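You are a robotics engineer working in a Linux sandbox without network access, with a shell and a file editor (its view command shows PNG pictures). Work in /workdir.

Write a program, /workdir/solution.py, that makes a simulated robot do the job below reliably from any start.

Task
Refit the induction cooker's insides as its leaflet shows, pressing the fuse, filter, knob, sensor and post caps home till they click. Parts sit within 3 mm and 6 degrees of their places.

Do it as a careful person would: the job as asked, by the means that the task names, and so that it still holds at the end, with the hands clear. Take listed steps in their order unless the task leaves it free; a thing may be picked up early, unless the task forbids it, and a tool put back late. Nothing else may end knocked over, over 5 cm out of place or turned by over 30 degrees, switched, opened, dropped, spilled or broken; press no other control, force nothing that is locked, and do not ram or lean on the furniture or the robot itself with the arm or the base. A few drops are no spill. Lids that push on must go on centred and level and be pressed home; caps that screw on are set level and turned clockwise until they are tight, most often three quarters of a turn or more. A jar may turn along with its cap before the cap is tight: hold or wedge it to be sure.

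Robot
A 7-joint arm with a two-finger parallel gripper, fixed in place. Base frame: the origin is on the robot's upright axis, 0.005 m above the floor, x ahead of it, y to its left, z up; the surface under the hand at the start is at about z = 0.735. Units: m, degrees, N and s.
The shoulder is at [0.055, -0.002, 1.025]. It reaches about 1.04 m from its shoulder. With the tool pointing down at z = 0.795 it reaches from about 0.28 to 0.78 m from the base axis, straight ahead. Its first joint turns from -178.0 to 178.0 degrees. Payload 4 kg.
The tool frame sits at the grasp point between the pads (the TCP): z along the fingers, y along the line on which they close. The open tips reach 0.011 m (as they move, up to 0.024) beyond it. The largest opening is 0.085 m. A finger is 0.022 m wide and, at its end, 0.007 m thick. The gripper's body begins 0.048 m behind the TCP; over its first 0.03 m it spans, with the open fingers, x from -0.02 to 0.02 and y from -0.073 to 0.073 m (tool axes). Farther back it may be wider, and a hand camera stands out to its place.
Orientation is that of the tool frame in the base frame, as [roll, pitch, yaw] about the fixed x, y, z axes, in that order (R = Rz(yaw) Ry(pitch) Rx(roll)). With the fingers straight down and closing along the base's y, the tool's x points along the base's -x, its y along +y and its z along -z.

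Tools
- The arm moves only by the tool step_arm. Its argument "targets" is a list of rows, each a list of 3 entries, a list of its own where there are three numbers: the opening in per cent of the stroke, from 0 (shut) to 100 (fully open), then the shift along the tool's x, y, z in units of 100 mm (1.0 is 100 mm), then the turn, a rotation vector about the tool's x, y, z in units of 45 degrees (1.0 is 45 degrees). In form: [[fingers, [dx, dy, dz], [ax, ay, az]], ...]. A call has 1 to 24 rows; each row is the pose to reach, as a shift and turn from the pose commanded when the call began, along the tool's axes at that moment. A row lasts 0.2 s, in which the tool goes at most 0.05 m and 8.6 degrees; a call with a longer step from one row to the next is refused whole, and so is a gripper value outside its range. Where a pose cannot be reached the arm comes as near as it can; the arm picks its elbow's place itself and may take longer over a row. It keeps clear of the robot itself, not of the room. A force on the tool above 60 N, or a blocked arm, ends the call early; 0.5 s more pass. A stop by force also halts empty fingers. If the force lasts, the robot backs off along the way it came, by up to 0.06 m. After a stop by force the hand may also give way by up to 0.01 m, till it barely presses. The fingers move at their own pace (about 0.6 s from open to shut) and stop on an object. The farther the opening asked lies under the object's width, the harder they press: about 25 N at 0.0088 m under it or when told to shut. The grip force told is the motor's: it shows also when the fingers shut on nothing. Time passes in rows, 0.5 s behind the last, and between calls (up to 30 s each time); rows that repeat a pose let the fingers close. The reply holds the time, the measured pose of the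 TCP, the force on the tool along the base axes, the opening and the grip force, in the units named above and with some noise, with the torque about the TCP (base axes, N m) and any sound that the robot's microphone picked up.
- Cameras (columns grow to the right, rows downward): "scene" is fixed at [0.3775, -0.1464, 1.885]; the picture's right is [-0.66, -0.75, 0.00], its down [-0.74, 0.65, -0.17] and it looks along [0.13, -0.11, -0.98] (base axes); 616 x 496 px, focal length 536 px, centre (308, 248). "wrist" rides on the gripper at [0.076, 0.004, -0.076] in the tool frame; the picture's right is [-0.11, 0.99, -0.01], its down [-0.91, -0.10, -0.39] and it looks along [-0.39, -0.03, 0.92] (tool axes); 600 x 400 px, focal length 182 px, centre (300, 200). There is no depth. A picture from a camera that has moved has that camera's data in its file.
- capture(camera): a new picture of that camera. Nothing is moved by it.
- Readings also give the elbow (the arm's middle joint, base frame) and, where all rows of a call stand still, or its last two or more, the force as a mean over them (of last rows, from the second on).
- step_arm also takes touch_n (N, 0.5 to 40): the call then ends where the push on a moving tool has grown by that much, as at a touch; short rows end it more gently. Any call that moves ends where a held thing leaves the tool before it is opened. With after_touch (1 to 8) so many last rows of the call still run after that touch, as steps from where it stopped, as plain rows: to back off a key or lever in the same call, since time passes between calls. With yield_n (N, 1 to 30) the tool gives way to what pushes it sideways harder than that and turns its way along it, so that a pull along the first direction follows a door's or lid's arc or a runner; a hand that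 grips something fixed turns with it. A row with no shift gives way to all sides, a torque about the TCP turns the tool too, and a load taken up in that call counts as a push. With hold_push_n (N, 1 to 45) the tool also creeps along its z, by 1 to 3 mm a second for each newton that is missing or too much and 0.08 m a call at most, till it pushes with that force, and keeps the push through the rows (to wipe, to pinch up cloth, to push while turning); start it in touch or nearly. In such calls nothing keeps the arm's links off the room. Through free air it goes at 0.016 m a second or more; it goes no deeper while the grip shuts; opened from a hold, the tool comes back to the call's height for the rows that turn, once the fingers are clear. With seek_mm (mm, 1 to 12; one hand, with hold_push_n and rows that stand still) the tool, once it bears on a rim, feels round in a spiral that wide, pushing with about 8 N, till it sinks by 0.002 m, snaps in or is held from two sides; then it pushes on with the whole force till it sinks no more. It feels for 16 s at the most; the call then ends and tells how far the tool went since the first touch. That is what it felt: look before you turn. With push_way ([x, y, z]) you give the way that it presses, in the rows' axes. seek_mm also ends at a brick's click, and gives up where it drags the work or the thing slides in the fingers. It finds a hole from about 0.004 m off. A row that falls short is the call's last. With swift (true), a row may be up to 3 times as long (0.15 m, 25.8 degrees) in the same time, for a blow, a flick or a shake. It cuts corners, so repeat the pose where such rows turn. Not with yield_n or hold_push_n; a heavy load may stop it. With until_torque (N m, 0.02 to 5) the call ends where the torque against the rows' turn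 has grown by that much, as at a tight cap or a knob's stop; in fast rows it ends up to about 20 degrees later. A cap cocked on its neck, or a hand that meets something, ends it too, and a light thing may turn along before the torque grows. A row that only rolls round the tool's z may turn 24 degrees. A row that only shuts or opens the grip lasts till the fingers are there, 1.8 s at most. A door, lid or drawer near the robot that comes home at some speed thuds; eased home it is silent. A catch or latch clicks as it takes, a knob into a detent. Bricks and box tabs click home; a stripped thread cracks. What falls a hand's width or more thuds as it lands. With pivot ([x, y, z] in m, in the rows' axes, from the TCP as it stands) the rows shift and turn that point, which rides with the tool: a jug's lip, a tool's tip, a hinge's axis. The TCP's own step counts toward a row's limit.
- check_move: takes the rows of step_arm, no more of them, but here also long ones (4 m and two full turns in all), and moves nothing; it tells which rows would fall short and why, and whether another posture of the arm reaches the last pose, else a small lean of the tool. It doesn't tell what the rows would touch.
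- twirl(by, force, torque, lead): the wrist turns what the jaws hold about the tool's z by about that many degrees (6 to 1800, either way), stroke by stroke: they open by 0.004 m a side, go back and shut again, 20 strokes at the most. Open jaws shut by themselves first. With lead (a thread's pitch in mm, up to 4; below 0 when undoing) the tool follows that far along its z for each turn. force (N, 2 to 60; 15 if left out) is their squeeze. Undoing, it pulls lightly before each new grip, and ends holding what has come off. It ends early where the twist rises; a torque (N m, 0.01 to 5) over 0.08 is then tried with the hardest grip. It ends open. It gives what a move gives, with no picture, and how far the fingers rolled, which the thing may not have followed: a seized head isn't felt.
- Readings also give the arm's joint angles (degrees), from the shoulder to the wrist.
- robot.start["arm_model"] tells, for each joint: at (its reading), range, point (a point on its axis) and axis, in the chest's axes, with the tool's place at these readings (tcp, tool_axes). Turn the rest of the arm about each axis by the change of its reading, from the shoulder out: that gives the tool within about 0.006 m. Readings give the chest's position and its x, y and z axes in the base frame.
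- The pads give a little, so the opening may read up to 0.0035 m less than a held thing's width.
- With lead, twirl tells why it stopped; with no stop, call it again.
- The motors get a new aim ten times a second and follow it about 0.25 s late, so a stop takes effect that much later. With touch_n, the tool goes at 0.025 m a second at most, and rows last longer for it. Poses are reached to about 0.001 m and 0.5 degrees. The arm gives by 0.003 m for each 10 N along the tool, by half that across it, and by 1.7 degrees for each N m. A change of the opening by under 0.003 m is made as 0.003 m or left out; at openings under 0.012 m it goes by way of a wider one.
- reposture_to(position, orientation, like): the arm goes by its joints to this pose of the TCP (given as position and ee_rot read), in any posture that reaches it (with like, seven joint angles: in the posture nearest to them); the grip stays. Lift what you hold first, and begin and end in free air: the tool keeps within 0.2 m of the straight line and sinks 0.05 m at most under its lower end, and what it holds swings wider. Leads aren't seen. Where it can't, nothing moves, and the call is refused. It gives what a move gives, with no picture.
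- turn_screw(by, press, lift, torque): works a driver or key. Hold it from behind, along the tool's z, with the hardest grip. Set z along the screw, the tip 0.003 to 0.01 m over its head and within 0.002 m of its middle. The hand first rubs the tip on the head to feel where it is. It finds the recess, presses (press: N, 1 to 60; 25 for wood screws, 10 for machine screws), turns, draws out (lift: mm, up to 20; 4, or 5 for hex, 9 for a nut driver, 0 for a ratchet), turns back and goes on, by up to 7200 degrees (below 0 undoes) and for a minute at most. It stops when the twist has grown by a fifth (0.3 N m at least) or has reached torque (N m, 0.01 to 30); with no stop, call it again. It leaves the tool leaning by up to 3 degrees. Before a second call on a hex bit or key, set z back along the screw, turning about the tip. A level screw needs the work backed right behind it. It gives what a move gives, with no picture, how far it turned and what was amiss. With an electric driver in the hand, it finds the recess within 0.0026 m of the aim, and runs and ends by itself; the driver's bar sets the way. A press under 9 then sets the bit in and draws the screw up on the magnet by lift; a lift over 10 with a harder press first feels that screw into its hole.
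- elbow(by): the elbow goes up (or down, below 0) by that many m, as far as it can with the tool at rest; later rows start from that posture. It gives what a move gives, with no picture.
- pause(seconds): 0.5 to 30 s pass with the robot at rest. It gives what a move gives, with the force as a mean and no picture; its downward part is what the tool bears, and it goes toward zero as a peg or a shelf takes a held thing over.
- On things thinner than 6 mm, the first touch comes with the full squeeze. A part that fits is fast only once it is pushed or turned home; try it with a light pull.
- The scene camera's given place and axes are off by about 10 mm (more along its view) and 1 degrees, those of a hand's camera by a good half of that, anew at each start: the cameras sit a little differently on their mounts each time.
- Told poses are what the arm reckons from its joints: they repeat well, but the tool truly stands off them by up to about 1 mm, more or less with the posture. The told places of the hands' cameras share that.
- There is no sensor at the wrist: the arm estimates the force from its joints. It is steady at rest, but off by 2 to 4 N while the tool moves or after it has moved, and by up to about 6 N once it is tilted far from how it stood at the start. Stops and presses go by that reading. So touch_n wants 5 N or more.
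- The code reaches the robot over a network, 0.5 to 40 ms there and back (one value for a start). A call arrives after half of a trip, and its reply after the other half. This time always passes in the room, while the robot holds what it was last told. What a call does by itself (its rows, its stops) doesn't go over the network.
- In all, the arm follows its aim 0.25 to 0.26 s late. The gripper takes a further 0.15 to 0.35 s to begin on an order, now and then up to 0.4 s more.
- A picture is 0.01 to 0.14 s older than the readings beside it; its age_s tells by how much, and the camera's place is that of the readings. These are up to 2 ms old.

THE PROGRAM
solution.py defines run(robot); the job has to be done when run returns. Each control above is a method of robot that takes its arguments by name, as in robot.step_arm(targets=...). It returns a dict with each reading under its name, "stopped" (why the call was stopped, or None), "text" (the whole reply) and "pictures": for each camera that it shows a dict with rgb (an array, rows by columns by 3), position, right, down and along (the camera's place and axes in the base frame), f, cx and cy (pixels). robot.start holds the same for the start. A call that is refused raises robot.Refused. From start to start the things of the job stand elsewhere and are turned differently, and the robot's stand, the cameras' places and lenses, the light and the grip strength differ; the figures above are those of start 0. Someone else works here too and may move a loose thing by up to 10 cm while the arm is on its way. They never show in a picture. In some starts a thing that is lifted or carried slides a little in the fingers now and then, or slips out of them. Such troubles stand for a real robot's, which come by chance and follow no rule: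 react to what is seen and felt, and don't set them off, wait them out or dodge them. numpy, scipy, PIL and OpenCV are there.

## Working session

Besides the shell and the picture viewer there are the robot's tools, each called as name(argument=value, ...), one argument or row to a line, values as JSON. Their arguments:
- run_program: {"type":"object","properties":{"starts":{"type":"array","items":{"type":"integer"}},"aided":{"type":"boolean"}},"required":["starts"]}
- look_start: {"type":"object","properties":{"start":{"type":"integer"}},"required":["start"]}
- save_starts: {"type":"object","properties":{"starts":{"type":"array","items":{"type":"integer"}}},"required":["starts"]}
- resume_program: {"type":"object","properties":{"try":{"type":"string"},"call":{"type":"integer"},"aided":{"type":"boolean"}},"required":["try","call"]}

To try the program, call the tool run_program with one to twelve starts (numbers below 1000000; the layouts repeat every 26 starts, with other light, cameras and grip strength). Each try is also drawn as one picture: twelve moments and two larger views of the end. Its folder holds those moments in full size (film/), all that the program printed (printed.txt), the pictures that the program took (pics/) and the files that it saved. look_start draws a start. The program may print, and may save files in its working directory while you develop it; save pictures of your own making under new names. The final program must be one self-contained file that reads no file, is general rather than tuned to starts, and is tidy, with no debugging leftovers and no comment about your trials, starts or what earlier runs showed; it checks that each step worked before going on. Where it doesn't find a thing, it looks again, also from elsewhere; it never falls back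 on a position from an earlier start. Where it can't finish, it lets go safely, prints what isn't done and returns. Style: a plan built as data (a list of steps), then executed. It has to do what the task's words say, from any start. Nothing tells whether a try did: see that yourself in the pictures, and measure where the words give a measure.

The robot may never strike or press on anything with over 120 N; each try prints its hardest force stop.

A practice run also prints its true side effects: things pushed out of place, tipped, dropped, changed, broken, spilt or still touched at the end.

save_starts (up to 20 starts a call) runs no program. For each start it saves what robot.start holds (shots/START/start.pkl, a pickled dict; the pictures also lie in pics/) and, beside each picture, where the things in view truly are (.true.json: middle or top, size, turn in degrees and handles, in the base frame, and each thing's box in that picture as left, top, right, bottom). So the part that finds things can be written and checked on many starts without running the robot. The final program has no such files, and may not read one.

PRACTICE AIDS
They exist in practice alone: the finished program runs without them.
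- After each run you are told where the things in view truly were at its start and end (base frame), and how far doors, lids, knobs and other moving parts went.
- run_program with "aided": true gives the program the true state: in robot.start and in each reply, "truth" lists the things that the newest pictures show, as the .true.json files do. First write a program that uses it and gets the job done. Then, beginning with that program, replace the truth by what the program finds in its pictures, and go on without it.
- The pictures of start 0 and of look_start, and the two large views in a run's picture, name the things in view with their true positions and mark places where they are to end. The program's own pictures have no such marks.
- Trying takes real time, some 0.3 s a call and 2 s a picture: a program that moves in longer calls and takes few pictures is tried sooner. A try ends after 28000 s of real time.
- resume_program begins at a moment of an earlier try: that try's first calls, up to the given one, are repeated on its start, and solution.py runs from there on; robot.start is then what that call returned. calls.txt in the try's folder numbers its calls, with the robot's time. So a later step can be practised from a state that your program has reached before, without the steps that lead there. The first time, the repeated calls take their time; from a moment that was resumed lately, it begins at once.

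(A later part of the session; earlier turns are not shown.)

```bash
cd /workdir && cat src/b_models.py
```

```text
# ---------------------------------------------------------------- the cooker's parts, at nominal size

COLOURS = dict(table=(146, 129, 99), black=(48, 45, 41), slate=(68, 65, 59), white=(212, 204, 186), green=(52, 90, 52),
               lime=(58, 142, 72), navy=(58, 76, 110), blue=(72, 108, 150), red=(175, 54, 48), yellow=(190, 158, 36),
               copper=(110, 50, 18), brass=(150, 115, 36), wood=(135, 94, 56), metal=(160, 155, 141), hole=(36, 33, 30))
POSTS = ((-88, 33), (88, 33), (0, -81))
COIL_Y = 9
BOTH = (-1, 1)


def pin(x, y, r, z0, z1, taper):
    return [rod(x, y, r, z0, z1 - taper, "metal", n=16), rod(x, y, r, z1 - taper, z1, "metal", 0.6 * r, n=16)]


def eyelet(x, y):
    return [rod(x, y, 4.75, 2, 2, "white"), rod(x, y, 3, 2.02, 2.02, "hole")]


def chassis_shape():
    solids = [box(0, 0, 240, 280, 4, 8, "slate"), box(0, 138.6, 240, 2.8, 8, 29.7, "slate"),
              box(0, -138.6, 234.4, 2.8, 8, 16.7, "slate"), box(0, 0, 160, 200, 0, 4, "slate")]
    solids += [rod(x, y, 5.4, 8, 14, "slate", n=16) for x in (-85, 0, 85) for y in (58, 118)]
    solids += [box(x, -117, 3.6, 23.6, 8, 13.8, "slate") for x in (-35, 45)]
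    for k in BOTH:
        solids += [box(118.6 * k, -1.4, 2.8, 277.2, 8, 23.7, "slate"), rod(68 * k, -117, 5.4, 8, 14, "slate", n=16),
                   box(55 + 24.45 * k, -35, 2.1, 28.8, 8, 17, "white"), box(55, -35 + 15.45 * k, 51, 2.1, 8, 17, "white")]
        solids += pin(85 * k, 58, 2.5, 14, 23, 2) + pin(68 * k, -117, 2.5, 14, 23, 2)
        solids += pin(-55 + 22.5 * k, -35 + 22.5 * k, 2, 8, 22, 1.5)
    for x, y in POSTS:
        solids += [rod(x, y, 6.9, 8, 18, "slate", n=16)] + pin(x, y, 3.5, 18, 60, 3)
    return Shape(solids)


def power_board_shape():
    solids = [box(0, 0, 190, 80, 0, 2, "green"), box(12, 18, 29.6, 17.6, 2, 27.3, "black"),
              box(12, -16, 29.6, 17.6, 2, 27.3, "black"), rod(62, 19, 13.6, 2, 16.4, "copper"),
              box(-48, -21, 11.8, 9.8, 2, 12.6, "yellow"), box(-71, -20.2, 17.7, 7.6, 2, 5.3, "black"),
              rod(-28, -22, 3, 2, 13.6, "metal", n=16), rod(85.8, 25.7, 4.6, 2, 16.6, "metal", n=16),
              rod(85.6, 7.5, 3.3, 2, 13.8, "metal", n=16)]
    for k in BOTH:
        solids += eyelet(85 * k, -30) + pin(-50 + 33 * k, 16, 1.9, 2, 13.6, 1.5)
        solids += [box(58 + 14 * k, -17, 5.8, 10.4, 2, 6.4, "brass"), box(58 + 21.1 * k, -17, 2.6, 7, 2, 11, "brass")]
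        solids += [box(58 + 14 * k, -17 + 6.5 * j, 5.8, 2.6, 2, 13, "brass") for j in BOTH]
    return Shape(solids)


def display_board_shape():
    solids = [box(0, 0, 150, 30, 0, 2, "navy"), box(-8, 0, 41.7, 17.6, 2, 15.9, "metal"),
              box(-8, 0, 41.6, 17.5, 15.9, 15.9, "black"), box(45, 0, 11.6, 11.6, 2, 8, "metal"),
              rod(45, 0, 2.9, 8, 17, "metal", n=16), rod(45, 0, 2.9, 17, 19, "metal", 2, n=16)]
    for k in BOTH:
        solids += eyelet(68 * k, 0) + [box(-47.5 + 6.5 * k, 0, 5.5, 5.5, 2, 5, "metal")]
    return Shape(solids)


def coil_shape():
    solids = [rod(0, 0, 74.9, 0, 4.7, "black", n=48), rod(0, 0, 70, 4.7, 8, "copper", n=48),
              rod(0, 0, 22.5, 8, 8, "black"), rod(0, 0, 15.9, 4.7, 17.6, "black"), rod(0, 0, 6.2, 17.6, 17.6, "hole")]
    for x, y in POSTS:
        r = np.hypot(x, y - COIL_Y)
        ear = prism(np.vstack([arc(r, 0, 10, -90, 90, 9), [(72, 10), (72, -10)]]), 0, 4.7, "black")
        solids += moved(at(yaw=heading((x, y - COIL_Y))), ear, rod(r, 0, 4.1, 4.7, 4.7, "hole"))
    for a in range(30, 360, 60):
        solids += moved(at(yaw=a), box(45, 0, 58, 2.8, 8, 8.6, "black"))
    return Shape(solids)


def heat_sink_shape():
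    return Shape([box(0, 0, 77.7, 35.9, 0, 3.9, "metal", 2)] + [rod(33 * k, 0, 2.5, 3.9, 3.9, "hole") for k in BOTH]
                 + [box(6.89 * (k - 3.5), 0, 1.5, 35.8, 3.9, 24.9, "metal") for k in range(8)])


def fan_shape():
    return Shape([box(0, 0, 55.8, 55.8, 0, 17.8, "black", 3.9), rod(0, 0, 24.9, 17.8, 17.8, "hole"),
                  rod(0, 0, 9, 17.82, 17.82, "red")]
                 + [rod(22.5 * k, 22.5 * j, 2.5, 17.8, 17.8, "hole") for k in BOTH for j in BOTH], 0.7)


def fuse_shape():
    return Shape(moved(turned(y=90), rod(0, 0, 4.8, -10, 10, "white"), rod(0, 0, 4.8, 10, 18.8, "metal"),
                       rod(0, 0, 4.8, -18.8, -10, "metal")), 0.5)


def cradle_shape():
    return Shape([box(0, 0, 50, 36, 0, 3.8, "wood")]
                 + [box(15 * k, 7 * j, 5.8, 2.7, 3.8, 13, "wood") for k in BOTH for j in BOTH])


def sensor_shape():
    return Shape([rod(0, 0, 5.3, 0, 8.2, "black"), rod(0, 0, 11, 8.2, 15.5, "white"),
                  rod(0, 0, 11, 15.5, 18, "white", 10.1), rod(0, 0, 6, 18, 18, "metal")], 0.5)


def filter_shape():
    return Shape([box(0, 0, 43.6, 25.7, 0, 23.8, "yellow")], 0.7)


def knob_shape():
    return Shape([rod(0, 0, 12.8, 0, 14.8, "red")], 0.5)


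def sleeve_shape():
    return Shape([rod(0, 0, 7.9, 0, 27.8, "blue"), rod(0, 0, 4, 27.8, 27.8, "hole")], 0.5)


def cap_shape():
    return Shape([rod(0, 0, 8.3, 0, 14.8, "lime")], 0.5)


def leaflet_shape():
    card = [box(0, 150, 400, 290, -3, 0, "white"), box(113.5, 49, 56, 64, 0, 0, "black"),
            prism(np.array([(-84, 36), (-25, 17), (7, 68), (-51, 88)]), 0, 0, "black"),
            prism(np.array([(-189, 200), (-143, 186), (-119, 226), (-163, 241)]), 0, 0, "black")]
    return Shape(moved(turned(x=59), *card), 2)


def fingertip(opening):
    """How far the fingers reach beyond the TCP."""
    return np.sqrt(57.5 ** 2 - (opening / 2 - 5.7) ** 2) - 33.3


def plate(outline, half_width):
    """A piece of the gripper with this outline in the tool's y and z."""
    return moved(turned(y=90) @ at(yaw=90), prism(np.array(outline), -half_width, half_width, "black"))


def link(a, b, half_width, r=6):
    way = heading(b - a)
    return plate(np.vstack([arc(*b, r, way - 90, way + 90, 5), arc(*a, r, way + 90, way + 270, 5)]), half_width)


@lru_cache(100)
def hand_shape(opening):
    y, z = opening / 2, fingertip(opening)
    swing = heading((y - 5.7, z + 33.3)) - 57.3
    root, inner, outer, drive = np.array([(13, -77.9), (y + 7.9, z - 44.5), (y + 25.8, z - 50.6), (30.6, -83.9)])
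    knuckle = arc(*drive, 32.1, swing, swing, 1)[0]
    finger = (plate([(y, z), (y, z - 37.2), (y + 6.6, z - 37.2), (y + 6.6, z)], 11)
              + plate([(y + 6, z - 6.9), (y + 6, z - 40), (y + 13.4, z - 40), (y + 13.1, z - 6.9)], 7.5)
              + link(inner, outer, 7.5) + link(inner, root, 12.2) + link(root + 0.66 * (inner - root), root, 17)
              + link(outer, knuckle, 12) + link(drive, knuckle, 10, 8))
    palm = [box(0, 0, 60, 76, -90, -63, "black", 16), rod(0, 0, 42, -150, -90, "black", n=12),
            rod(0, 0, 50, -350, -150, "black", n=12)]
    cameras = [box(80, 0, 56, 56, -110, -52, "black"), box(55, 0, 60, 100, -200, -110, "black")]
    return Shape(finger + moved(at(yaw=180), *finger) + palm + cameras)


# ---------------------------------------------------------------- the job

# A grip: its middle, the lowest height for the fingertips, the direction they close in and the width they hold.
Grip = namedtuple("Grip", "x y z yaw width")
# A kind of part looks the same after a turn by its period; round parts are tried at every ROUND degrees.
Kind = namedtuple("Kind", "name shape period grips weight", defaults=[1])
ROUND = 15

CHASSIS = Kind("chassis", chassis_shape(), 360, ())
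LEAFLET = Kind("leaflet", leaflet_shape(), 360, ())
CRADLE = Kind("fuse rest", cradle_shape(), 180, ())
POWER_BOARD = Kind("power board", power_board_shape(), 360,
                   (Grip(12, 1, 7, 90, 52), Grip(12, 18, 8, 0, 30), Grip(12, -16, 14, 0, 30)), 3)
HEAT_SINK = Kind("heat sink", heat_sink_shape(), 180, (Grip(0, 0, 13, 90, 36), Grip(0, 0, 14.5, 0, 50)))
FUSE = Kind("fuse", fuse_shape(), 180, (Grip(0, 0, -3.3, 90, 9.6),))
FILTER = Kind("filter", filter_shape(), 180, (Grip(0, 0, 12, 90, 26), Grip(0, 0, 12, 0, 44)))
FAN = Kind("fan", fan_shape(), 90, (Grip(0, 0, 5, 90, 56),))
DISPLAY = Kind("display board", display_board_shape(), 360, (Grip(-5, 0, 4.5, 90, 18), Grip(-8, 0, 6.5, 0, 42)))
KNOB = Kind("knob", knob_shape(), ROUND, (Grip(0, 0, 3, 90, 25.6),))
SLEEVE = Kind("sleeve", sleeve_shape(), ROUND, (Grip(0, 0, 12, 90, 16),))
COIL = Kind("coil", coil_shape(), 360, tuple(Grip(0, 0, 9.8, yaw, 32) for yaw in range(0, 180, ROUND)), 8)
SENSOR = Kind("heat sensor", sensor_shape(), ROUND, (Grip(0, 0, 9.7, 90, 22),))
CAP = Kind("post cap", cap_shape(), ROUND, (Grip(0, 0, 3, 90, 16.6),))

# A step: the part, what it goes on, its seat there, the height above the seat at which they meet, and whether it clicks.
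Step = namedtuple("Step", "kind host seat entry clicks")
PLAN = [
    Step(POWER_BOARD, CHASSIS, at(0, 88, 14), 9, False),
    Step(HEAT_SINK, POWER_BOARD, at(-50, 16, 2), 12, False),
    Step(FUSE, POWER_BOARD, at(58, -17, 11.2), 7, True),
    Step(FILTER, CHASSIS, at(55, -35, 8), 9, True),
    Step(FAN, CHASSIS, at(-55, -35, 8), 14, False),
    Step(DISPLAY, CHASSIS, at(0, -117, 14), 9, False),
    Step(KNOB, DISPLAY, at(45, 0, 9.1), 10, True),
    *[Step(SLEEVE, CHASSIS, at(x, y, 18), 42, False) for x, y in POSTS],
    Step(COIL, CHASSIS, at(0, COIL_Y, 46), 14, False),
    Step(SENSOR, COIL, at(0, 0, 9.6), 8, True),
    *[Step(CAP, CHASSIS, at(x, y, 51), 9, True) for x, y in POSTS],
]
```

```bash
cd /workdir && cat src/c_view.py src/d_find.py
```

```text
# ---------------------------------------------------------------- pictures and edge fitting

def tone(rgb):
    """Log brightness (halved), red over green and blue over yellow; shade changes only the first."""
    r, g, b = np.moveaxis(np.log(np.maximum(np.float32(rgb), 0) + 12), -1, 0)
    return np.stack([(r + g + b) / 6, r - g, b - (r + g) / 2], -1)


TONES = tone(list(COLOURS.values()))
VAGUE = np.isin(list(COLOURS), ("metal", "hole"))
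SIDE_SHADE = 0.27
EDGE_NOISE = 0.5


class Camera:
    """What is learnt about a camera: the shift and turn that correct its told place, and how it shows colours."""

    def __init__(self):
        self.lens, self.tones = np.zeros(6), TONES.copy()


def sample(image, pixels, how=cv2.INTER_LINEAR):
    return cv2.remap(image, pixels.astype(np.float32), None, how)


class Body:
    """A shape at a pose."""

    def __init__(self, shape, where, scale=1.0):
        self.shape, self.pose, self.scale = shape, where, scale

    @property
    def frame(self):
        return self.pose * [self.scale, self.scale, self.scale, 1]

    @property
    def middle(self):
        return apply(self.frame, self.shape.middle)

    @property
    def corners(self):
        return apply(self.frame, self.shape.corners)

    @property
    def radius(self):
        return norm(self.shape.high - self.shape.low) * self.scale / 2

    def posed(self, where):
        return Body(self.shape, where, self.scale)

    def cast(self, eye, rays):
        back = inv(self.frame)
        depth, solid, normal = self.shape.cast(apply(back, eye), rays @ back[:3, :3].T)
        colours = np.array([list(COLOURS).index(s.colour) for s in self.shape.solids])
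        return depth, colours[solid], normal @ self.pose[:3, :3].T

    def gap(self, other, limit):
        """The room between two bodies (below 0: they overlap), up to limit."""
        if norm(self.middle - other.middle) > self.radius + other.radius + limit:
            return limit
        return min(a.shape.gap(apply(inv(a.frame) @ b.frame, b.shape.sparse), limit / a.scale) * a.scale
                   for a, b in ((self, other), (other, self)))


class View:
    """A picture, with the hand as it stood if that is in it."""

    def __init__(self, picture, camera, hand=None):
        self.rgb, self.lens, self.tones, self.hand = np.float32(picture["rgb"]), camera.lens, camera.tones, hand
        self.told = pose(np.array(picture["position"]) * 1000)
        self.told[:3, :3] = Rotation.from_matrix(np.array([picture[k] for k in ("right", "down", "along")]).T).as_matrix()
        self.optics = np.array([picture["f"], picture["cx"] - 0.5, picture["cy"] - 0.5])

    def camera(self, lens=None):
        lens = self.lens if lens is None else lens
        f, cx, cy = self.optics
        return np.array([[f, 0, cx, 0], [0, f, cy, 0], [0, 0, 1, 0]]) @ inv(self.told @ pose(lens[:3], lens[3:6]))

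    @property
    def eye(self):
        return apply(self.told, self.lens[:3])

    def rays(self, pixels, lens=None):
        return np.c_[pixels, np.ones(len(pixels))] @ inv(self.camera(lens)[:, :3]).T

    def shows(self, pixels, margin=4):
        return ((pixels > margin) & (pixels < np.array(self.rgb.shape[1::-1]) - 1 - margin)).all(-1)

    def trace(self, pixels, bodies):
        """What the pixels would show of the bodies: depth, body's number, colour's number and normal."""
        rays, n = self.rays(pixels), len(pixels)
        depth, owner, colour, normal = np.full(n, 1e5), np.full(n, -1), np.zeros(n, int), np.zeros((n, 3))
        for k, body in enumerate(bodies):
            t, paint, face = body.cast(self.eye, rays)
            first = t < depth
            depth[first], owner[first], colour[first], normal[first] = t[first], k, paint[first], face[first]
        return depth, owner, colour, normal


class Outline:
    """The points on a body's edges that a view should show, with the change of colour expected across them."""

    def __init__(self, body, view, others=(), pitch=1.5):
        shape, P = body.shape, view.camera() @ body.frame
        sight = apply(inv(body.frame), view.eye) - shape.points
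        a, b = (sight * shape.face_a).sum(1) > 0, (sight * shape.face_b).sum(1) > 0
        index = np.flatnonzero((a != b) | (a & shape.creased))
        pixels = project(P, shape.points[index])
        step = project(P, shape.points[index] + shape.tangents[index] * shape.spacing) - pixels
        keep = view.shows(pixels) & (shape.rank[index] * pitch < norm(step, axis=1))
        points, pixels, across = shape.points[index[keep]], pixels[keep], unit(step[keep])[:, ::-1] * [1, -1]
        bodies = [body, *others] + ([view.hand] if view.hand not in (None, body) else [])
        traced = view.trace(np.vstack([pixels + 0.2 * across, pixels - 0.2 * across]), bodies)
        depth, owner, colour, normal = (v.reshape(2, len(points), *v.shape[1:]) for v in traced)
        distance = apply(P, points)[:, 2]
        slack = 2.5 * distance / view.optics[0]
        differs = ((colour[0] != colour[1]) | ((normal[0] * normal[1]).sum(1) < 0.8)
                   | (abs(depth[0] - depth[1]) > 4 * slack))
        keep = differs & ((owner == 0) & (abs(depth - distance) < slack)).any(0) & (depth > distance - slack).all(0)
        self.view, self.points, self.across = view, points[keep], across[keep]
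        self.contrast = np.subtract(*view.tones[colour[:, keep]])
        self.plain = (norm(self.contrast, axis=1) > 0.25) & ~VAGUE[colour[:, keep]].any(0)

    def match(self, P, window):
        """For each point, the likeliest edge within the window (pixels) and how much it is to be trusted."""
        pixels = project(P, self.points)
        if not len(pixels):
            return pixels, np.zeros(0)
        steps = np.arange(-np.ceil(2 * window) - 3, np.ceil(2 * window) + 4) / 2
        line = pixels[:, None] + steps[:, None] * self.across[:, None]
        along = self.across[:, None, ::-1] * [0.5, -0.5]
        profile = sum(sample(self.view.rgb, line + k * along, cv2.INTER_CUBIC) for k in (-1, 1)) / 2
        light = np.maximum(profile, 0) ** 2 / (2 * np.maximum(profile.mean((1, 2), keepdims=True), 20))
        slope = norm(light[:, 2:] - light[:, :-2], axis=2)
        before, here, after = slope[:, :-2], slope[:, 1:-1], slope[:, 2:]
        tones = tone(profile)
        alike = (unit(tones[:, 4:] - tones[:, :-4]) * unit(self.contrast)[:, None]).sum(2)
        agrees = np.where(self.plain[:, None], np.clip(2 * alike - 0.4, 0, 1), min(1, 1.5 / window))
        strength = here ** 2 / (here ** 2 + (6 + 0.1 * profile[:, 2:-2].mean(2)) ** 2)
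        trust = ((here >= before) & (here > after)) * strength * agrees
        best = np.arange(len(pixels)), (trust * np.sqrt(here) * np.exp(-(steps[2:-2] / window) ** 2)).argmax(1)
        bend = np.minimum(before[best] - 2 * here[best] + after[best], -1e-6)
        offset = steps[2:-2][best[1]] + np.clip((before[best] - after[best]) / bend / 4, -0.25, 0.25)
        return pixels + offset[:, None] * self.across, trust[best] ** 2


def fit_edges(outlines, cameras, x, spread, windows):
    """Adjust x, expected within spread of 0, till the outlines lie on edges under the projections cameras(x).

    Returns x, its covariance and, for each outline, how well each of its points is borne out.
    """
    x, spread = np.array(x, float), np.array(spread, float)
    for window in windows:
        start = np.array(cameras(x))
        slopes = np.stack([(np.array(cameras(x + 1e-3 * e)) - start) / 1e-3 for e in np.eye(len(x))], -1)
        rows, misses, trusts = [], [], []
        for outline, P, slope in zip(outlines, start, slopes):
            found, trust = outline.match(P, window)
            points, pixels = np.c_[outline.points, np.ones(len(found))], project(P, outline.points)
            line = np.c_[outline.across, -(outline.across * pixels).sum(1)] / (points @ P[2])[:, None]
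            rows.append((line[:, :, None] * points[:, None]).reshape(-1, 12) @ slope.reshape(12, -1))
            misses.append(((found - pixels) * outline.across).sum(1))
            trusts.append(trust)
        J, miss, trust, step = np.vstack(rows), np.hstack(misses), np.hstack(trusts), 0 * x
        for _ in range(5):
            weight = trust / (1 + ((miss - J @ step) / (0.6 * window)) ** 2) ** 2 / EDGE_NOISE ** 2
            covariance = inv((J.T * weight) @ J + np.diag(spread ** -2))
            step = covariance @ (J.T @ (weight * miss) - x / spread ** 2)
        x += step
    return x, covariance, [np.sqrt(t) * np.exp(-((m - r @ step) / 0.7) ** 2) for r, m, t in zip(rows, misses, trusts)]


Fit = namedtuple("Fit", "move support")


def fit(bodies, views, spread, others=(), axes=np.eye(4), stages=((3, 2), (1.5, 1, 1))):
    """The move that brings the bodies, as one, onto their edges; spread is the error expected along and about the axes."""
    centre = shifted(axes, bodies[0].middle - axes[:3, 3])
    x = np.zeros(6)

    def move(x):
        return centre @ pose(x[:3], x[3:]) @ inv(centre)

    def cameras(x):
        return [P @ body.frame for P in [view.camera() @ move(x) for view in views] for body in bodies]

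    for windows in stages:
        now = [body.posed(move(x) @ body.pose) for body in bodies]
        outlines = [Outline(body, view, [b for b in (*now, *others) if b is not body]) for view in views for body in now]
        x, _, support = fit_edges(outlines, cameras, x, spread, windows)
    support = np.hstack(support)
    return Fit(move(x), support.sum() / (len(support) + 3))


# ---------------------------------------------------------------- finding things

Patch = namedtuple("Patch", "points tones inside")
Find = namedtuple("Find", "score likeness support body")


def grid(*axes):
    return np.stack(np.meshgrid(*axes), -1).reshape(-1, len(axes))


def with_rim(mask, width):
    return cv2.distanceTransform(np.uint8(~mask), cv2.DIST_L2, 3).ravel() <= width


def plumb(body, spots, side=1):
    """The height and colour of a body over these (x, y), seen from above (side 1) or below (-1)."""
    far = np.r_[body.middle[:2], side * 1e5]
    depth, colour, _ = body.cast(far, (np.c_[spots, np.zeros(len(spots))] - far) / 1e5)
    return side * (1e5 - np.minimum(depth, 2e5)), colour


def breadth(body):
    return np.median(body.shape.high - body.shape.low) * body.scale


class Search:
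    """Seeks things in what a picture shows beyond the known bodies."""

    def __init__(self, view, known=()):
        self.view, self.known = view, list(known)
        rows, columns = view.rgb.shape[:2]
        pixels = grid(np.arange(0.5, columns, 2), np.arange(0.5, rows, 2))
        depth, tones = self.render(pixels, self.known + [view.hand] * bool(view.hand))
        self.background = cv2.resize(np.float32(np.c_[tones, depth]).reshape((rows + 1) // 2, -1, 4), (columns, rows),
                                     interpolation=cv2.INTER_NEAREST)
        self.unexplained = tone(cv2.GaussianBlur(view.rgb, (0, 0), 0.6)) - self.background[..., :3]

    def render(self, pixels, bodies):
        depth, owner, colour, normal = self.view.trace(pixels, bodies)
        return depth, self.view.tones[colour] - np.outer((owner >= 0) * (1 - abs(normal[:, 2])), (SIDE_SHADE, 0, 0))

    def plan_patch(self, body):
        """Points on and around a body, as from straight above."""
        low, high = body.corners.min(0), body.corners.max(0)
        pitch = np.sqrt(breadth(body) * 0.6)
        xs, ys = (np.arange(low[k] - 2.5 * pitch, high[k] + 3 * pitch, pitch) for k in (0, 1))
        (top, colour), (bottom, _) = (plumb(body, grid(xs, ys), side) for side in (1, -1))
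        inside = top > bottom
        keep = with_rim(inside.reshape(len(ys), -1), 2)
        heights = NearestNDInterpolator(grid(xs, ys)[inside], (top + bottom)[inside] / 2)(grid(xs, ys))
        return Patch(np.c_[grid(xs, ys), heights][keep] - body.middle, self.view.tones[colour[keep]], inside[keep])

    def seen_patch(self, body):
        """Points on and around a body, as this picture would show it."""
        view = self.view
        corners = np.clip(project(view.camera(), body.corners), -100, 700)
        low, high, distance = corners.min(0), corners.max(0), apply(view.camera(), body.middle)[2]
        pitch = max(1, np.sqrt((high - low).prod()) / 32)
        rim = max(2.5 * pitch, np.sqrt(breadth(body)) * view.optics[0] / max(distance, 50))
        xs, ys = (np.arange(low[k] - rim, high[k] + rim, pitch) for k in (0, 1))
        depth, tones = self.render(grid(xs, ys), [body])
        inside = depth < 1e4
        keep = with_rim(inside.reshape(len(ys), -1), rim / pitch) | ~inside.any()
        points = view.eye + view.rays(grid(xs, ys)) * np.where(inside, depth, distance)[:, None]
        return Patch(points[keep] - body.middle, tones[keep], inside[keep])

    def likeness(self, patch, places):
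        """For each place (x, y, z, turn), how well the patch accounts for the picture there: at best 1."""
        if len(places) > 1000:
            return np.hstack([self.likeness(patch, part) for part in np.array_split(places, len(places) // 500)])
        frames = np.zeros((len(places), 4, 4))
        frames[:, :3, :3] = Rotation.from_rotvec(places[:, 3:] * UP, degrees=True).as_matrix()
        frames[:, :3, 3], frames[:, 3, 3] = places[:, :3], 1
        u, v, depth = np.float32(self.view.camera() @ frames).swapaxes(0, 1) @ np.float32(np.c_[patch.points, patch.inside * 0 + 1].T)
        depth = np.maximum(depth, 10)
        seen = cv2.remap(self.unexplained, u / depth, v / depth, cv2.INTER_LINEAR)
        behind = cv2.remap(self.background, u / depth, v / depth, cv2.INTER_NEAREST)
        visible = np.float32(depth < behind[..., 3] + 2)
        own, count = visible * patch.inside, visible.sum(1) + 1e-3
        alike, total = 0, 0.002 * count
        for k, allowance in enumerate((0.95, 0.75, 0.75)):
            a, b = seen[..., k] * visible, (np.float32(patch.tones[:, k]) - behind[..., k]) * own
            sum_a, sum_b = a.sum(1), b.sum(1)
            alike += 2 * ((a * b).sum(1) - allowance * sum_a * sum_b / count)
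            total += (a * a + b * b).sum(1) - allowance * (sum_a ** 2 + sum_b ** 2) / count
        return alike / total * np.minimum(1, own.sum(1) / (0.5 * patch.inside.sum() + 1e-3))

    def climb(self, patch, place, steps):
        for shrink in (1, 1, 0.5, 0.25, 0.125):
            places = place + grid(*[(-step, 0, step) if step else (0,) for step in steps]) * shrink
            scores = self.likeness(patch, places)
            place = places[scores.argmax()]
        return scores.max(), place

    def judge(self, body, spread):
        """Fit a body that is nearly in place to its edges, and tell how well it matches the picture."""
        move, support = fit([body], [self.view], spread, self.known)
        body = body.posed(move @ body.pose)
        likeness = self.likeness(self.seen_patch(body), np.r_[body.middle, 0][None])[0]
        return Find(likeness + support, likeness, support, body)

    def find(self, body, period, area, count=6):
        """The best matches of a body, turned about the upright and shifted to any of the places that area(step) lists."""
        step = min(breadth(body) / 3, 25)
        turn = 0 if period <= ROUND else min(np.degrees(step / body.radius), 20)
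        patch, steps = self.plan_patch(body), np.array([step, step, 0, turn])
        spots, turns = area(step) + (0, 0, body.middle[2]), np.arange(0, period, turn or period)
        places = np.c_[np.repeat(spots, len(turns), 0), np.tile(turns, len(spots))]
        places = places[self.view.shows(project(self.view.camera(), places[:, :3]), -60)]
        places, peaks = places[np.argsort(-self.likeness(patch, places))[:5000]] if len(places) else places, []
        while len(places) and len(peaks) < 4 * count:
            peaks.append(self.climb(patch, places[0], steps / 2))
            places = places[~self.same(places, places[0], step, period)]

        def put(body, place):
            return body.posed(at(*place) @ pose(-body.middle) @ body.pose)

        finds, places = [], np.array([place for _, place in sorted(peaks, key=lambda peak: -peak[0])])
        while len(places) and len(finds) < count:
            rough = put(body, places[0])
            close = put(rough, self.climb(self.seen_patch(rough), np.r_[rough.middle, 0], steps / 2)[1])
            finds.append(self.judge(close, (10, 10, 0.01, 0.01, 0.01, 10 if turn else 0.01)))
            places = places[~self.same(places, places[0], step, period)]
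        return sorted(finds, key=lambda f: -f.score)

    @staticmethod
    def same(places, place, step, period):
        return (norm((places - place)[:, :2], axis=1) < 2.5 * step) & (abs(wrap(places[:, 3] - place[3], period)) < 30)
```

```bash
cd /workdir && cat src/e_arm.py src/f_job.py
```

```text
# ---------------------------------------------------------------- the arm

SHOULDER = np.array([60, 0, 1025])
WRIST = (0, 0, -309.5)
UPPER_ARM, FOREARM = 420.8, 314.3
REACH = 716
STRENGTH = 33
STROKE = 85


def polar(T):
    """A tool pose about the first joint: azimuth, radius, height, roll, and its lean sideways and inward."""
    azimuth = heading(T[:3, 3] - SHOULDER)
    local = at(yaw=-azimuth) @ T
    lean = unit(np.cross(-UP, local[:3, 2])) * angle(-UP, local[:3, 2])
    return np.array([azimuth, norm((T[:3, 3] - SHOULDER)[:2]), T[2, 3], heading((turned(*-lean) @ local)[:, 0]), *lean[:2]])


def from_polar(azimuth, radius, height, roll=0, sideways=0, inward=0):
    return at(*SHOULDER[:2], 0, azimuth) @ at(radius, 0, height) @ turned(sideways, inward) @ at(yaw=roll) @ turned(x=180)


def stretch(T):
    return norm(apply(T, WRIST) - SHOULDER)


def strain(T, weight):
    """The torque (N m) that the shoulder needs to hold the arm and a load at this tool pose."""
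    wrist, distance = apply(T, WRIST) - SHOULDER, stretch(T)
    bend = np.arccos(min(1, (UPPER_ARM ** 2 + distance ** 2 - FOREARM ** 2) / (2 * UPPER_ARM * distance)))
    elbow = UPPER_ARM * np.sin(np.arccos(wrist[2] / distance) - bend)
    return (19.4 * (elbow + norm(wrist[:2])) + (10 + weight) * (T[:3, 3] - SHOULDER)[:2] @ unit(wrist[:2])) / 1000


def raised(T, by):
    return shifted(T, by * UP)


def sweep(first, last):
    """Poses from one polar pose to another, easing in and out, each within a row of the one before."""
    count = 2
    while True:
        poses = [from_polar(*(first + (last - first) * (1 - np.cos(t)) / 2)) for t in np.linspace(0, np.pi, count + 1)]
        steps = [inv(a) @ b for a, b in zip(poses, poses[1:])]
        excess = max(max(norm(s[:3, 3]) / 45, norm(turn_of(s)) / 7.8) for s in steps)
        if excess <= 1:
            return poses[1:]
        count = max(count + 1, int(count * excess))


class Arm:
    """The robot's controls, in terms of tool poses in the base frame."""

    def __init__(self, robot):
        self.robot = robot
        self.clicks = 0
        self.read(robot.start)
        self.asked = self.opening

    def read(self, reply):
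        self.pose = pose(np.array(reply["position"]) * 1000)
        self.pose[:3, :3] = Rotation.from_euler("xyz", reply["ee_rot"], degrees=True).as_matrix()
        self.opening = float(np.clip(reply["gripper_width"] * 1000, 0, STROKE))
        self.force, self.joints = np.array(reply["wrist_force"]), reply["joint angles"]
        self.stopped = reply.get("stopped")
        self.clicks += any(sound in str(reply.get("heard")) for sound in ("snap", "click"))

    @property
    def polar(self):
        here = polar(self.pose)
        here[3] = self.joints[6] + wrap(here[3] - self.joints[6])
        return here

    def follow(self, poses, **options):
        """Go through the poses, a row each; False if something stopped the arm."""
        for first in range(0, len(poses), 24):
            steps = [inv(self.pose) @ T for T in poses[first:first + 24]]
            rows = [[100 * self.asked / STROKE, (s[:3, 3] / 100).tolist(), (turn_of(s) / 45).tolist()] for s in steps]
            self.read(self.robot.step_arm(targets=rows, **options))
            if self.stopped or norm((self.pose - poses[first:first + 24][-1])[:3, 3]) > 15:
                return False
        return True

    def line(self, goal, pace, rest=0, **options):
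        """Go straight to the goal at so many mm a row, then rest for some rows."""
        step = inv(self.pose) @ goal
        count = int(max(norm(step[:3, 3]) / pace, norm(turn_of(step)) / 6)) + 1
        poses = [self.pose @ pose(step[:3, 3] * t, turn_of(step) * t) for t in np.arange(1, count + 1) / count]
        return self.follow(poses + [goal] * rest, **options)

    def set_opening(self, opening):
        self.asked = float(np.clip(opening, 0, STROKE))
        self.follow([self.pose] * 2)

    def pause(self):
        self.read(self.robot.pause(seconds=0.5))

    def reposture(self, goal):
        """Go to a pose in free air with the elbow up."""
        angles = Rotation.from_matrix(goal[:3, :3]).as_euler("xyz", degrees=True)
        self.read(self.robot.reposture_to(position=(goal[:3, 3] / 1000).tolist(), orientation=angles.tolist(),
                                          like=[polar(goal)[0], 18, 0, 88, 0, 74, 0]))


# ---------------------------------------------------------------- the bench

HOME = from_polar(-45, 420, 1030)
CHASSIS_VIEWS = ((-160, 0, 190, 70), (-150, -25, 130, -10), (-70, 0, 130, 60), (0, 20, 140, 110), (70, 0, 130, 60), (150, -25, 130, -10))
RESTING = (10, 10, 0.03, 0.01, 0.01, 10)
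Hold = namedtuple("Hold", "tool width cost weight")
MARGIN = 10


class Bench:
    def __init__(self, robot):
        self.robot, self.arm = robot, Arm(robot)
        self.lens = {"scene": np.zeros(6), "wrist": np.zeros(6)}
        self.mounts = []
        self.table, self.scale = 740, 1.0
        self.cooker, self.loose, self.fixtures = [], [], []
        self.held = None

    @property
    def bodies(self):
        return self.cooker + self.loose + self.fixtures

    def others(self, *bodies):
        return [b for b in self.bodies if b not in bodies]

    def look(self):
        self.arm.pause()
        view = View(self.robot.capture(camera="wrist")["pictures"]["wrist"], self.lens["wrist"])
        view.hand = Body(hand_shape(round(self.arm.opening, 1)), self.arm.pose)
        return view

    def calibrate(self):
        chassis = self.cooker[0]
        azimuth = heading(chassis.middle - SHOULDER)
        views = []
        for roll, lean, height, back in CHASSIS_VIEWS:
            T = at(*chassis.middle[:2], self.table + height, azimuth + roll) @ at(-back) @ turned(x=180) @ turned(y=lean)
            self.travel(self.pulled_in(T))
            views.append(self.look())
        lens = self.lens["wrist"]
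        for windows in ((24, 16, 12), (8, 6, 4), (3, 2, 1)):
            outlines = [Outline(v.hand, v, pitch=4) for v in views]
            lens[:], _, sup = fit_edges(outlines, lambda x: [v.camera(x) @ v.hand.frame for v in views], lens, (8, 8, 8, .02, .02, .02), windows)
        note('lens fingers', lens, np.hstack(sup).mean())
        for windows in ((8, 6, 4), (3, 2), (1.5, 1, 1)):
            outlines = [Outline(b, v, pitch=p) for v in views for b, p in ((chassis, 1.5), (v.hand, 6))]

            def changed(x):
                return Body(chassis.shape, chassis.pose @ pose(x[6:9], x[9:12]), chassis.scale + x[12] / 100)

            def cameras(x):
                return [v.camera(x[:6]) @ b.frame for v in views for b in (changed(x), v.hand)]

            x, _, sup = fit_edges(outlines, cameras, np.r_[lens, np.zeros(7)], (8, 8, 8, .5, .5, .5, 20, 20, 20, .05, .05, 5, 5), windows)
            lens[:], chassis = x[:6], changed(x)
        self.cooker[0], self.table, self.scale = chassis, chassis.pose[2, 3], chassis.scale
        note('lens', lens, chassis.pose[:3, 3], turn_of(chassis.pose), chassis.scale, np.hstack(sup[::2]).mean())

    # ---- moving

    def moving(self, tool, opening=None):
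        hand = Body(hand_shape(round(self.arm.opening if opening is None else opening)), tool)
        return [hand] + ([self.held.posed(tool @ self.held.pose)] if self.held else [])

    def aloft(self, tool):
        """The tool pose raised till the hand and its load pass over everything on the table."""
        top = max(b.corners[:, 2].max() for b in self.cooker + self.loose)
        return raised(tool, max(0, top + 14 - min(b.corners[:, 2].min() for b in self.moving(tool))))

    def is_free(self, tool):
        return stretch(tool) < REACH + 4 and all(a.gap(b, 15) >= 15 for a in self.moving(tool) for b in self.fixtures)

    def pulled_in(self, tool):
        place = polar(tool)
        while not self.is_free(from_polar(*place)) and place[1] > 350:
            place[1] -= 10
        return from_polar(*place)

    def travel(self, goal):
        arm = self.arm
        up = self.aloft(arm.pose)
        if up[2, 3] > arm.pose[2, 3] + 4 and not arm.line(up, 20):
            raise Trouble("no lift")
        first, last = arm.polar, polar(self.pulled_in(self.aloft(goal)))
        for radius in (None, 600, 500, 400):
            stops = [first, *(np.r_[p[0], min(p[1], radius), p[2:]] for p in (first, last) if radius), last]
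            poses = [T for a, b in zip(stops, stops[1:]) for T in sweep(a, b)]
            if all(map(self.is_free, poses[1:])):
                break
        if not arm.follow(poses) or (norm((goal - poses[-1])[:3, 3]) > 1 and not arm.line(goal, 15)):
            raise Trouble(f"the arm was stopped on its way: {arm.stopped}")

    # ---- choosing grips

    def holds(self, kind):
        for rank, grip in enumerate(kind.grips):
            width = grip.width * self.scale
            for lean in range(-60, 61, 6):
                slope = np.tan(np.radians(lean))
                along = np.sign(lean) * (11 - min(11, 2 * np.hypot(1, 1 / (abs(slope) + 1e-6))))
                drop = (11 - abs(along)) * abs(np.sin(np.radians(lean)))
                for flip in (-90, 90):
                    T = (at(*np.array(grip[:3]) * self.scale + drop * UP, grip.yaw + flip) @ turned(x=180) @ turned(y=lean)
                         @ at(along, 0, -fingertip(width)))
                    yield Hold(T, width, abs(lean) + (12 if rank and grip.width != kind.grips[0].width else 0), kind.weight * self.scale ** 3)

    def rate(self, hold, where, obstacles):
        """The cost of using a hold on a part at this pose."""
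        tool = where @ hold.tool
        if max(stretch(tool), stretch(raised(tool, 60))) > REACH:
            return np.inf
        place = polar(tool)
        hands = [Body(hand_shape(round(hold.width + extra)), tool) for extra in (0, MARGIN)]
        room = min([8] + [hand.gap(b, 8) for hand in hands for b in obstacles])
        if room < 0.7 or hands[0].corners[:, 2].min() < self.table + 1:
            return np.inf
        return 40 / room + 30 * max(0, strain(tool, hold.weight) - STRENGTH) + max(0, abs(place[3]) - 160) * 2 + max(0, stretch(tool) - 680) / 3 + max(0, place[5]) + abs(place[3]) / 40

    def best_turn(self, kind, hold, where, obstacles):
        turns = [where @ at(yaw=yaw) for yaw in range(0, 360, kind.period)]
        return min(((self.rate(hold, T, obstacles), T) for T in turns), key=lambda c: c[0])

    def choose(self, kind, part, seat):
        best = (np.inf, None, None)
        for hold in sorted(self.holds(kind), key=lambda h: h.cost):
            if hold.cost + 10 > best[0]:
                break
            if Body(hand_shape(round(hold.width + MARGIN)), part.pose @ hold.tool).gap(part, 2) < 0.7:
                continue
            cost, where = self.best_turn(kind, hold, part.pose, self.others(part))
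            if cost + hold.cost + 5 < best[0]:
                cost += hold.cost + self.best_turn(kind, hold, seat, self.others(part))[0]
                best = min(best, (cost, hold, where), key=lambda c: c[0])
        return best

    # ---- skills

    def seat(self, step):
        host = next(b for b in self.cooker if b.shape is step.host.shape)
        return host.pose @ at(*step.seat[:3, 3] * self.scale)

    def refit_cooker(self, views, others=()):
        result = fit(self.cooker, views, (3, 3, 0.5, 0.02, 0.02, 1), others)
        note('cooker', apply(result.move, self.cooker[0].middle) - self.cooker[0].middle, turn_of(result.move), result.support)
        for body in self.cooker:
            body.pose = result.move @ body.pose

    def refit(self, part, views, spread=RESTING, **options):
        result = fit([part], views, spread, self.others(part), **options)
        note('refit', apply(result.move, part.middle) - part.middle, turn_of(result.move), result.support)
        part.pose = result.move @ part.pose
        return result.support

    def pick(self, step, part):
        arm, kind = self.arm, step.kind
        spread = RESTING[:5] + (0.01 if kind.period == ROUND else 10,)
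        cost, hold, part.pose = self.choose(kind, part, self.seat(step))
        if hold is None:
            raise Trouble("no hold")
        note('hold', cost, hold.cost, hold.width, polar(part.pose @ hold.tool))
        arm.asked = min(STROKE, hold.width + 30)
        self.travel(self.pulled_in(self.aloft(part.pose @ hold.tool)))
        views = [self.look()]
        aid(self, part)
        self.refit(part, views, spread)
        arm.asked = hold.width + MARGIN
        arm.line(raised(part.pose @ hold.tool, 26), 15)
        views.append(self.look())
        self.refit(part, views, spread)
        if not arm.line(part.pose @ hold.tool, 4, touch_n=10):
            raise Trouble("touched " + str(arm.stopped))
        note('at grip', (inv(part.pose @ hold.tool) @ arm.pose)[:3, 3])
        self.refit(part, views[1:] + [self.look()], spread)
        arm.set_opening(0)
        note('width', arm.opening, hold.width)
        view = self.look()
        self.loose.remove(part)
        if kind.period != ROUND and kind is not COIL:
            part.pose = part.pose @ at(yaw=heading(arm.pose[:, 1]) - heading((part.pose @ hold.tool)[:, 1]))
        self.held = part.posed(inv(arm.pose) @ part.pose)
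        self.held.pose[1, 3] -= (self.held.pose @ hold.tool)[1, 3]
        note('in hand', (self.held.pose @ hold.tool)[:3, 3], turn_of(self.held.pose @ hold.tool))
        self.check_held(view)
        ground = arm.pose[2, 3]
        arm.line(raised(arm.pose, 8), 4)
        for _ in range(12):
            note('lift', arm.pose[2, 3] - ground, strain(arm.pose, 0), arm.polar[1], arm.force)
            if arm.pose[2, 3] > ground + 6:
                break
            arm.line(from_polar(*arm.polar - (0, 15, 0, 0, 0, 0)), 5)
        return hold

    def check_held(self, view):
        part = self.held.posed(self.arm.pose @ self.held.pose)
        result = fit([part], [view], (3, 0.2, 3, 0.2, 3, 0.2), self.bodies, axes=self.arm.pose)
        R = self.arm.pose[:3, :3]
        note('held', (apply(result.move, part.middle) - part.middle) @ R, turn_of(result.move) @ R, result.support, self.arm.opening)
        note('   truly', true_offset(part, R), self.arm.force)
        if self.arm.opening < 5:
            raise Trouble('dropped')
        return part

    def place(self, step, hold):
        arm, kind = self.arm, step.kind
        turn = inv(self.seat(step)) @ self.best_turn(kind, hold, self.seat(step), self.bodies)[1]

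        def tool(height):
            return self.seat(step) @ turn @ at(z=height) @ inv(self.held.pose)

        entry = step.entry * self.scale
        self.travel(tool(entry + 16))
        for height in (entry + 6, entry + 3):
            view = self.look()
            self.refit_cooker([view], [self.check_held(view)])
            arm.line(tool(height), 4)
            note('above', (inv(tool(height)) @ arm.pose)[:3, 3], turn_of(inv(tool(height)) @ arm.pose))
        arm.pause()
        arm.line(tool(-4), 1.2, touch_n=8)
        arm.pause()
        note('down', (arm.pose - tool(0))[:3, 3], arm.force, arm.stopped)
        view = self.look()
        self.check_held(view)
        if step.clicks:
            clicks = arm.clicks
            for force in (15, 25, 35, 44):
                arm.follow([arm.pose] * 6, hold_push_n=force, push_way=(-UP @ arm.pose[:3, :3]).tolist())
                note('pressed', force, (arm.pose - tool(0))[:3, 3], arm.force, arm.stopped)
                if arm.clicks > clicks:
                    break
            arm.line(raised(arm.pose, max(0, arm.force[2] - 3) * 0.3), 3)
            note('relaxed', (arm.pose - tool(0))[:3, 3], arm.force, arm.stopped)
            self.check_held(self.look())
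        part = self.held.posed(self.seat(step) @ turn)
        arm.set_opening(hold.width + MARGIN)
        self.held = None
        self.cooker.append(part)
        arm.line(raised(arm.pose, 28), 6)
        view = self.look()
        self.refit_cooker([view])
        self.refit(part, [view], (1, 1, 1, 0.01, 0.01, 0.01 if kind.period == ROUND else 1))
```

```bash
cd /workdir && cat dev/common.py dev/hooks.py dev/aided.py; ls runs shots | head -80
```

```text
import pickle,sys,os,glob,json,time
for f in sorted(glob.glob('/workdir/src/*.py')): exec(compile(open(f).read(),f,'exec'))
np.set_printoptions(precision=2,suppress=True,linewidth=200)
def draw(view,body,outl,N=450,half=None,c=None,sup=None,gamma=.7):
    P=view.camera();c=body.middle if c is None else c;half=half or norm(body.shape.high-body.shape.low)*.56+6
    z=c-view.eye;D=norm(z);z/=D;x=unit(np.cross(z,view.told[:3,1]));y=np.cross(z,x);f=N/2*D/half
    H=P[:,:3]@np.array([x,y,z]).T@inv(np.array([[f,0,N/2],[0,f,N/2],[0,0,1]]))
    im=cv2.warpPerspective((255*(view.rgb[:,:,::-1]/255)**gamma).astype(np.uint8),H,(N,N),flags=cv2.INTER_CUBIC|cv2.WARP_INVERSE_MAP)
    for k,u in enumerate(project(inv(H)@P@body.frame,outl.points)):
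        if 0<=u.min() and u.max()<N-1: im[int(u[1]+.5),int(u[0]+.5)]=(0,255,255) if sup is None or sup[k]>.4 else (255,0,255)
    return im
def sheet(ims,c,out='/workdir/v/a.png'):
    ims=list(ims)
    while len(ims)%c: ims.append(ims[0]*0)
    cv2.imwrite(out,np.vstack([np.hstack(ims[i:i+c]) for i in range(0,len(ims),c)]))
def tool_of(r):
    T=pose(np.array(r['position'])*1000);T[:3,:3]=Rotation.from_euler('xyz',r['ee_rot'],degrees=True).as_matrix();return T
KINDS={k.name:k for k in list(globals().values()) if isinstance(k,Kind)}
def load_shots(d):
    S=pickle.load(open(d+'/shots.pkl','rb'));F=sorted(glob.glob(d+'/pics/*.png'),key=lambda f:int(os.path.basename(f).split('_')[0]))[2:]
    for s,f in zip(S,F): s['file']=f
    return S
def shot_view(s):
    p=dict(s['picture'],rgb=cv2.imread(s['file'])[:,:,::-1]);v=View(p,cam(s['lens'],s.get('tones')))
    if s['camera']=='wrist': v.hand=Body(hand_shape(round(s['opening'],1)),s['tool'])
    return v
def shot_bodies(s,*keys): return [Body(KINDS[n].shape,(s['tool'] if k=='held' else np.eye(4))@T,sc) for k in keys for n,T,sc in s[k]]
TRUE = {'cooker chassis': CHASSIS, 'power board': POWER_BOARD, 'heat sink': HEAT_SINK, 'cooling fan': FAN, 'display board': DISPLAY, 'induction coil': COIL, 'blue sleeve': SLEEVE, 'ceramic fuse': FUSE, 'mains filter': FILTER, 'red dial knob': KNOB, 'heat sensor': SENSOR, 'green post cap': CAP}
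NAMES={id(k.shape):k.name for k in KINDS.values()}
def true_bodies(T):
    c=[o for o in T if 'chassis' in o['name']][0];S=(c['size'][0]+c['size'][1])/.52;Z=c['foot_top_z'][0]*1000
    B=[Body(TRUE[o['name']].shape,at(o['centre'][0]*1000,o['centre'][1]*1000,Z+13.2*S*('fuse' in o['name']),o['yaw'])@at(y=12*S*('coil' in o['name'])),S) for o in T if o['name'] in TRUE]
    return B+[Body(CRADLE.shape,x.pose@at(z=-13.2*S),S) for x in B if x.shape is FUSE.shape],S,Z
def start_shot(k):
    from scipy.optimize import least_squares
    st=pickle.load(open(f'/workdir/shots/{k}/start.pkl','rb'));T=json.load(open(f'/workdir/shots/{k}/pics/000_scene.true.json'))['things']
    v=View(st['pictures']['scene'],Camera());t=[o for o in T if max(o['size'])<.1 and 'box' in o]
    lens=least_squares(lambda x:np.r_[(project(v.camera(x),np.array([o['centre'] for o in t])*1000)-[(np.add(o['box'][:2],o['box'][2:])-1)/2 for o in t]).ravel(),x/[10,10,15,1,1,1]*.5],np.zeros(6),loss='soft_l1').x
    return st,T,lens
def cam(lens,tones=None):
    c=Camera();c.lens[:]=lens
    if tones is not None: c.tones[:]=tones
    return c


# ---- development hooks
import pickle, time, traceback
np.set_printoptions(precision=2, suppress=True, linewidth=200)
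LOG = open('log.txt', 'w'); SHOTS = []; CALLS = [0]
KINDS = {k.name: k for k in list(globals().values()) if isinstance(k, Kind)}
NAMES = {id(k.shape): k.name for k in KINDS.values()}
def note(*a):
    print('[%d %.0f]' % (CALLS[0], time.process_time()), *[('%.3f' % x if isinstance(x, float) else x) for x in a], file=LOG, flush=True)
class Spy:
    def __init__(s, r): s.r = r; s.start = r.start; s.Refused = r.Refused; s.bench = None
    def __getattr__(s, n):
        f = getattr(s.r, n)
        def g(**k):
            CALLS[0] += 1
            r = f(**k)
            if n == 'capture':
                b = s.bench; dump = lambda l: [(NAMES.get(id(x.shape)), x.pose.copy(), x.scale) for x in l]
                p = dict(r['pictures'][k['camera']]); del p['rgb']
                SHOTS.append(dict(call=CALLS[0], camera=k['camera'], picture=p, truth=r.get('truth'), lens=b.lens[k['camera']].copy(), tool=b.arm.pose.copy(), opening=b.arm.opening,
                                  cooker=dump(b.cooker), loose=dump(b.loose), fixtures=dump(b.fixtures), held=dump([b.held] if b.held else []), table=b.table))
            else:
                extra = {x: r[x] for x in r if x not in s.start and x not in ('text', 'stopped', 'pictures', 'truth', 'mean force', 'stops so far') and 'stopped in' not in x and 'joints allow' not in x}
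                if extra or r.get('stopped'): note('   >>', n, {x: k[x] for x in k if x not in ('targets', 'push_way')}, str(r.get('stopped')).split('the force on the tool changed')[0][:200], extra)
            return r
        return g
TRUE = {'cooker chassis': CHASSIS, 'power board': POWER_BOARD, 'heat sink': HEAT_SINK, 'cooling fan': FAN, 'display board': DISPLAY, 'induction coil': COIL, 'blue sleeve': SLEEVE, 'ceramic fuse': FUSE, 'mains filter': FILTER, 'red dial knob': KNOB, 'heat sensor': SENSOR, 'green post cap': CAP}
def nearest_truth(part):
    c = [o for o in SHOTS[-1]['truth'] or [] if o['name'] in TRUE and TRUE[o['name']].shape is part.shape]
    return min(c, key=lambda o: norm(np.array(o['centre']) * 1000 - part.middle), default=None)
def true_offset(part, R):
    o = nearest_truth(part)
    return o and ((np.array(o['centre']) * 1000 - part.middle) @ R, o.get('tilt'))
def aid(b, part):
    o = nearest_truth(part)
    d = o and np.array(o['centre']) * 1000 - part.middle
    if o and norm(d) > 3: note('MOVED', d, o['yaw']); raise Trouble('moved')
def run(robot):
    robot = Spy(robot); b = robot.bench = Bench(robot); T = robot.start['truth']
    S = (T[0]['size'][0] + T[0]['size'][1]) / .52; Z = T[0]['foot_top_z'][0] * 1000
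    def body(o, S, Z): return Body(TRUE[o['name']].shape, at(o['centre'][0] * 1000, o['centre'][1] * 1000, Z + 13.2 * S * ('fuse' in o['name']), o['yaw']) @ at(y=12 * S * ('coil' in o['name'])), S)
    try:
        b.cooker = [body(T[0], S, Z)]; b.table = Z
        b.arm.reposture(HOME); b.arm.asked = STROKE
        b.travel(from_polar(-110, 330, 1080)); robot.capture(camera='scene'); b.calibrate()
        b.loose = [body(o, b.scale, b.table) for o in T[1:] if o['name'] in TRUE]
        b.fixtures = [Body(CRADLE.shape, x.pose @ at(z=-13.2 * S), S) for x in b.loose if x.shape is FUSE.shape]
        for step in PLAN:
            note('=====', step.kind.name)
            part = next((x for x in b.loose if x.shape is step.kind.shape), None)
            if part is None: continue
            for attempt in range(3):
                try:
                    b.place(step, b.pick(step, part)); break
                except Trouble as e:
                    note('TROUBLE', e)
                    if str(e) != 'moved':
                        b.look(); b.held = None; b.arm.set_opening(b.arm.opening + 10); b.arm.line(raised(b.arm.pose, 30), 10); b.look()
                    b.travel(from_polar(-110, 330, 1080)); robot.capture(camera='scene')
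                    c = [o for o in SHOTS[-1]['truth'] if TRUE.get(o['name']) is step.kind and all(norm(np.array(o['centre']) * 1000 - x.middle) > 4 for x in b.others(part))]
                    note('NOW', c); o = c[0]
                    if o['tilt'] > 3 or abs(o['foot_top_z'][0] * 1000 - Z) > 2 and step.kind is not FUSE: raise
                    part.pose = body(o, b.scale, b.table).pose
                    if part not in b.loose: b.loose.append(part)
        b.travel(from_polar(-110, 330, 1080)); robot.capture(camera='scene')
    except Exception:
        note(traceback.format_exc()); print(traceback.format_exc()[-100:])
    pickle.dump(SHOTS, open('shots.pkl', 'wb'))
runs:
003_start18
004_start0
005_start18
006_start20
006_start21
006_start7
007_start7
008_start7
009_start7
010_start0
010_start1
010_start12
010_start13
010_start2
010_start3
010_start4
010_start6

shots:
0
1
10
11
12
13
14
15
16
17
18
19
2
20
21
22
23
24
25
26
27
28
29
3
30
31
4
5
6
7
8
9
```

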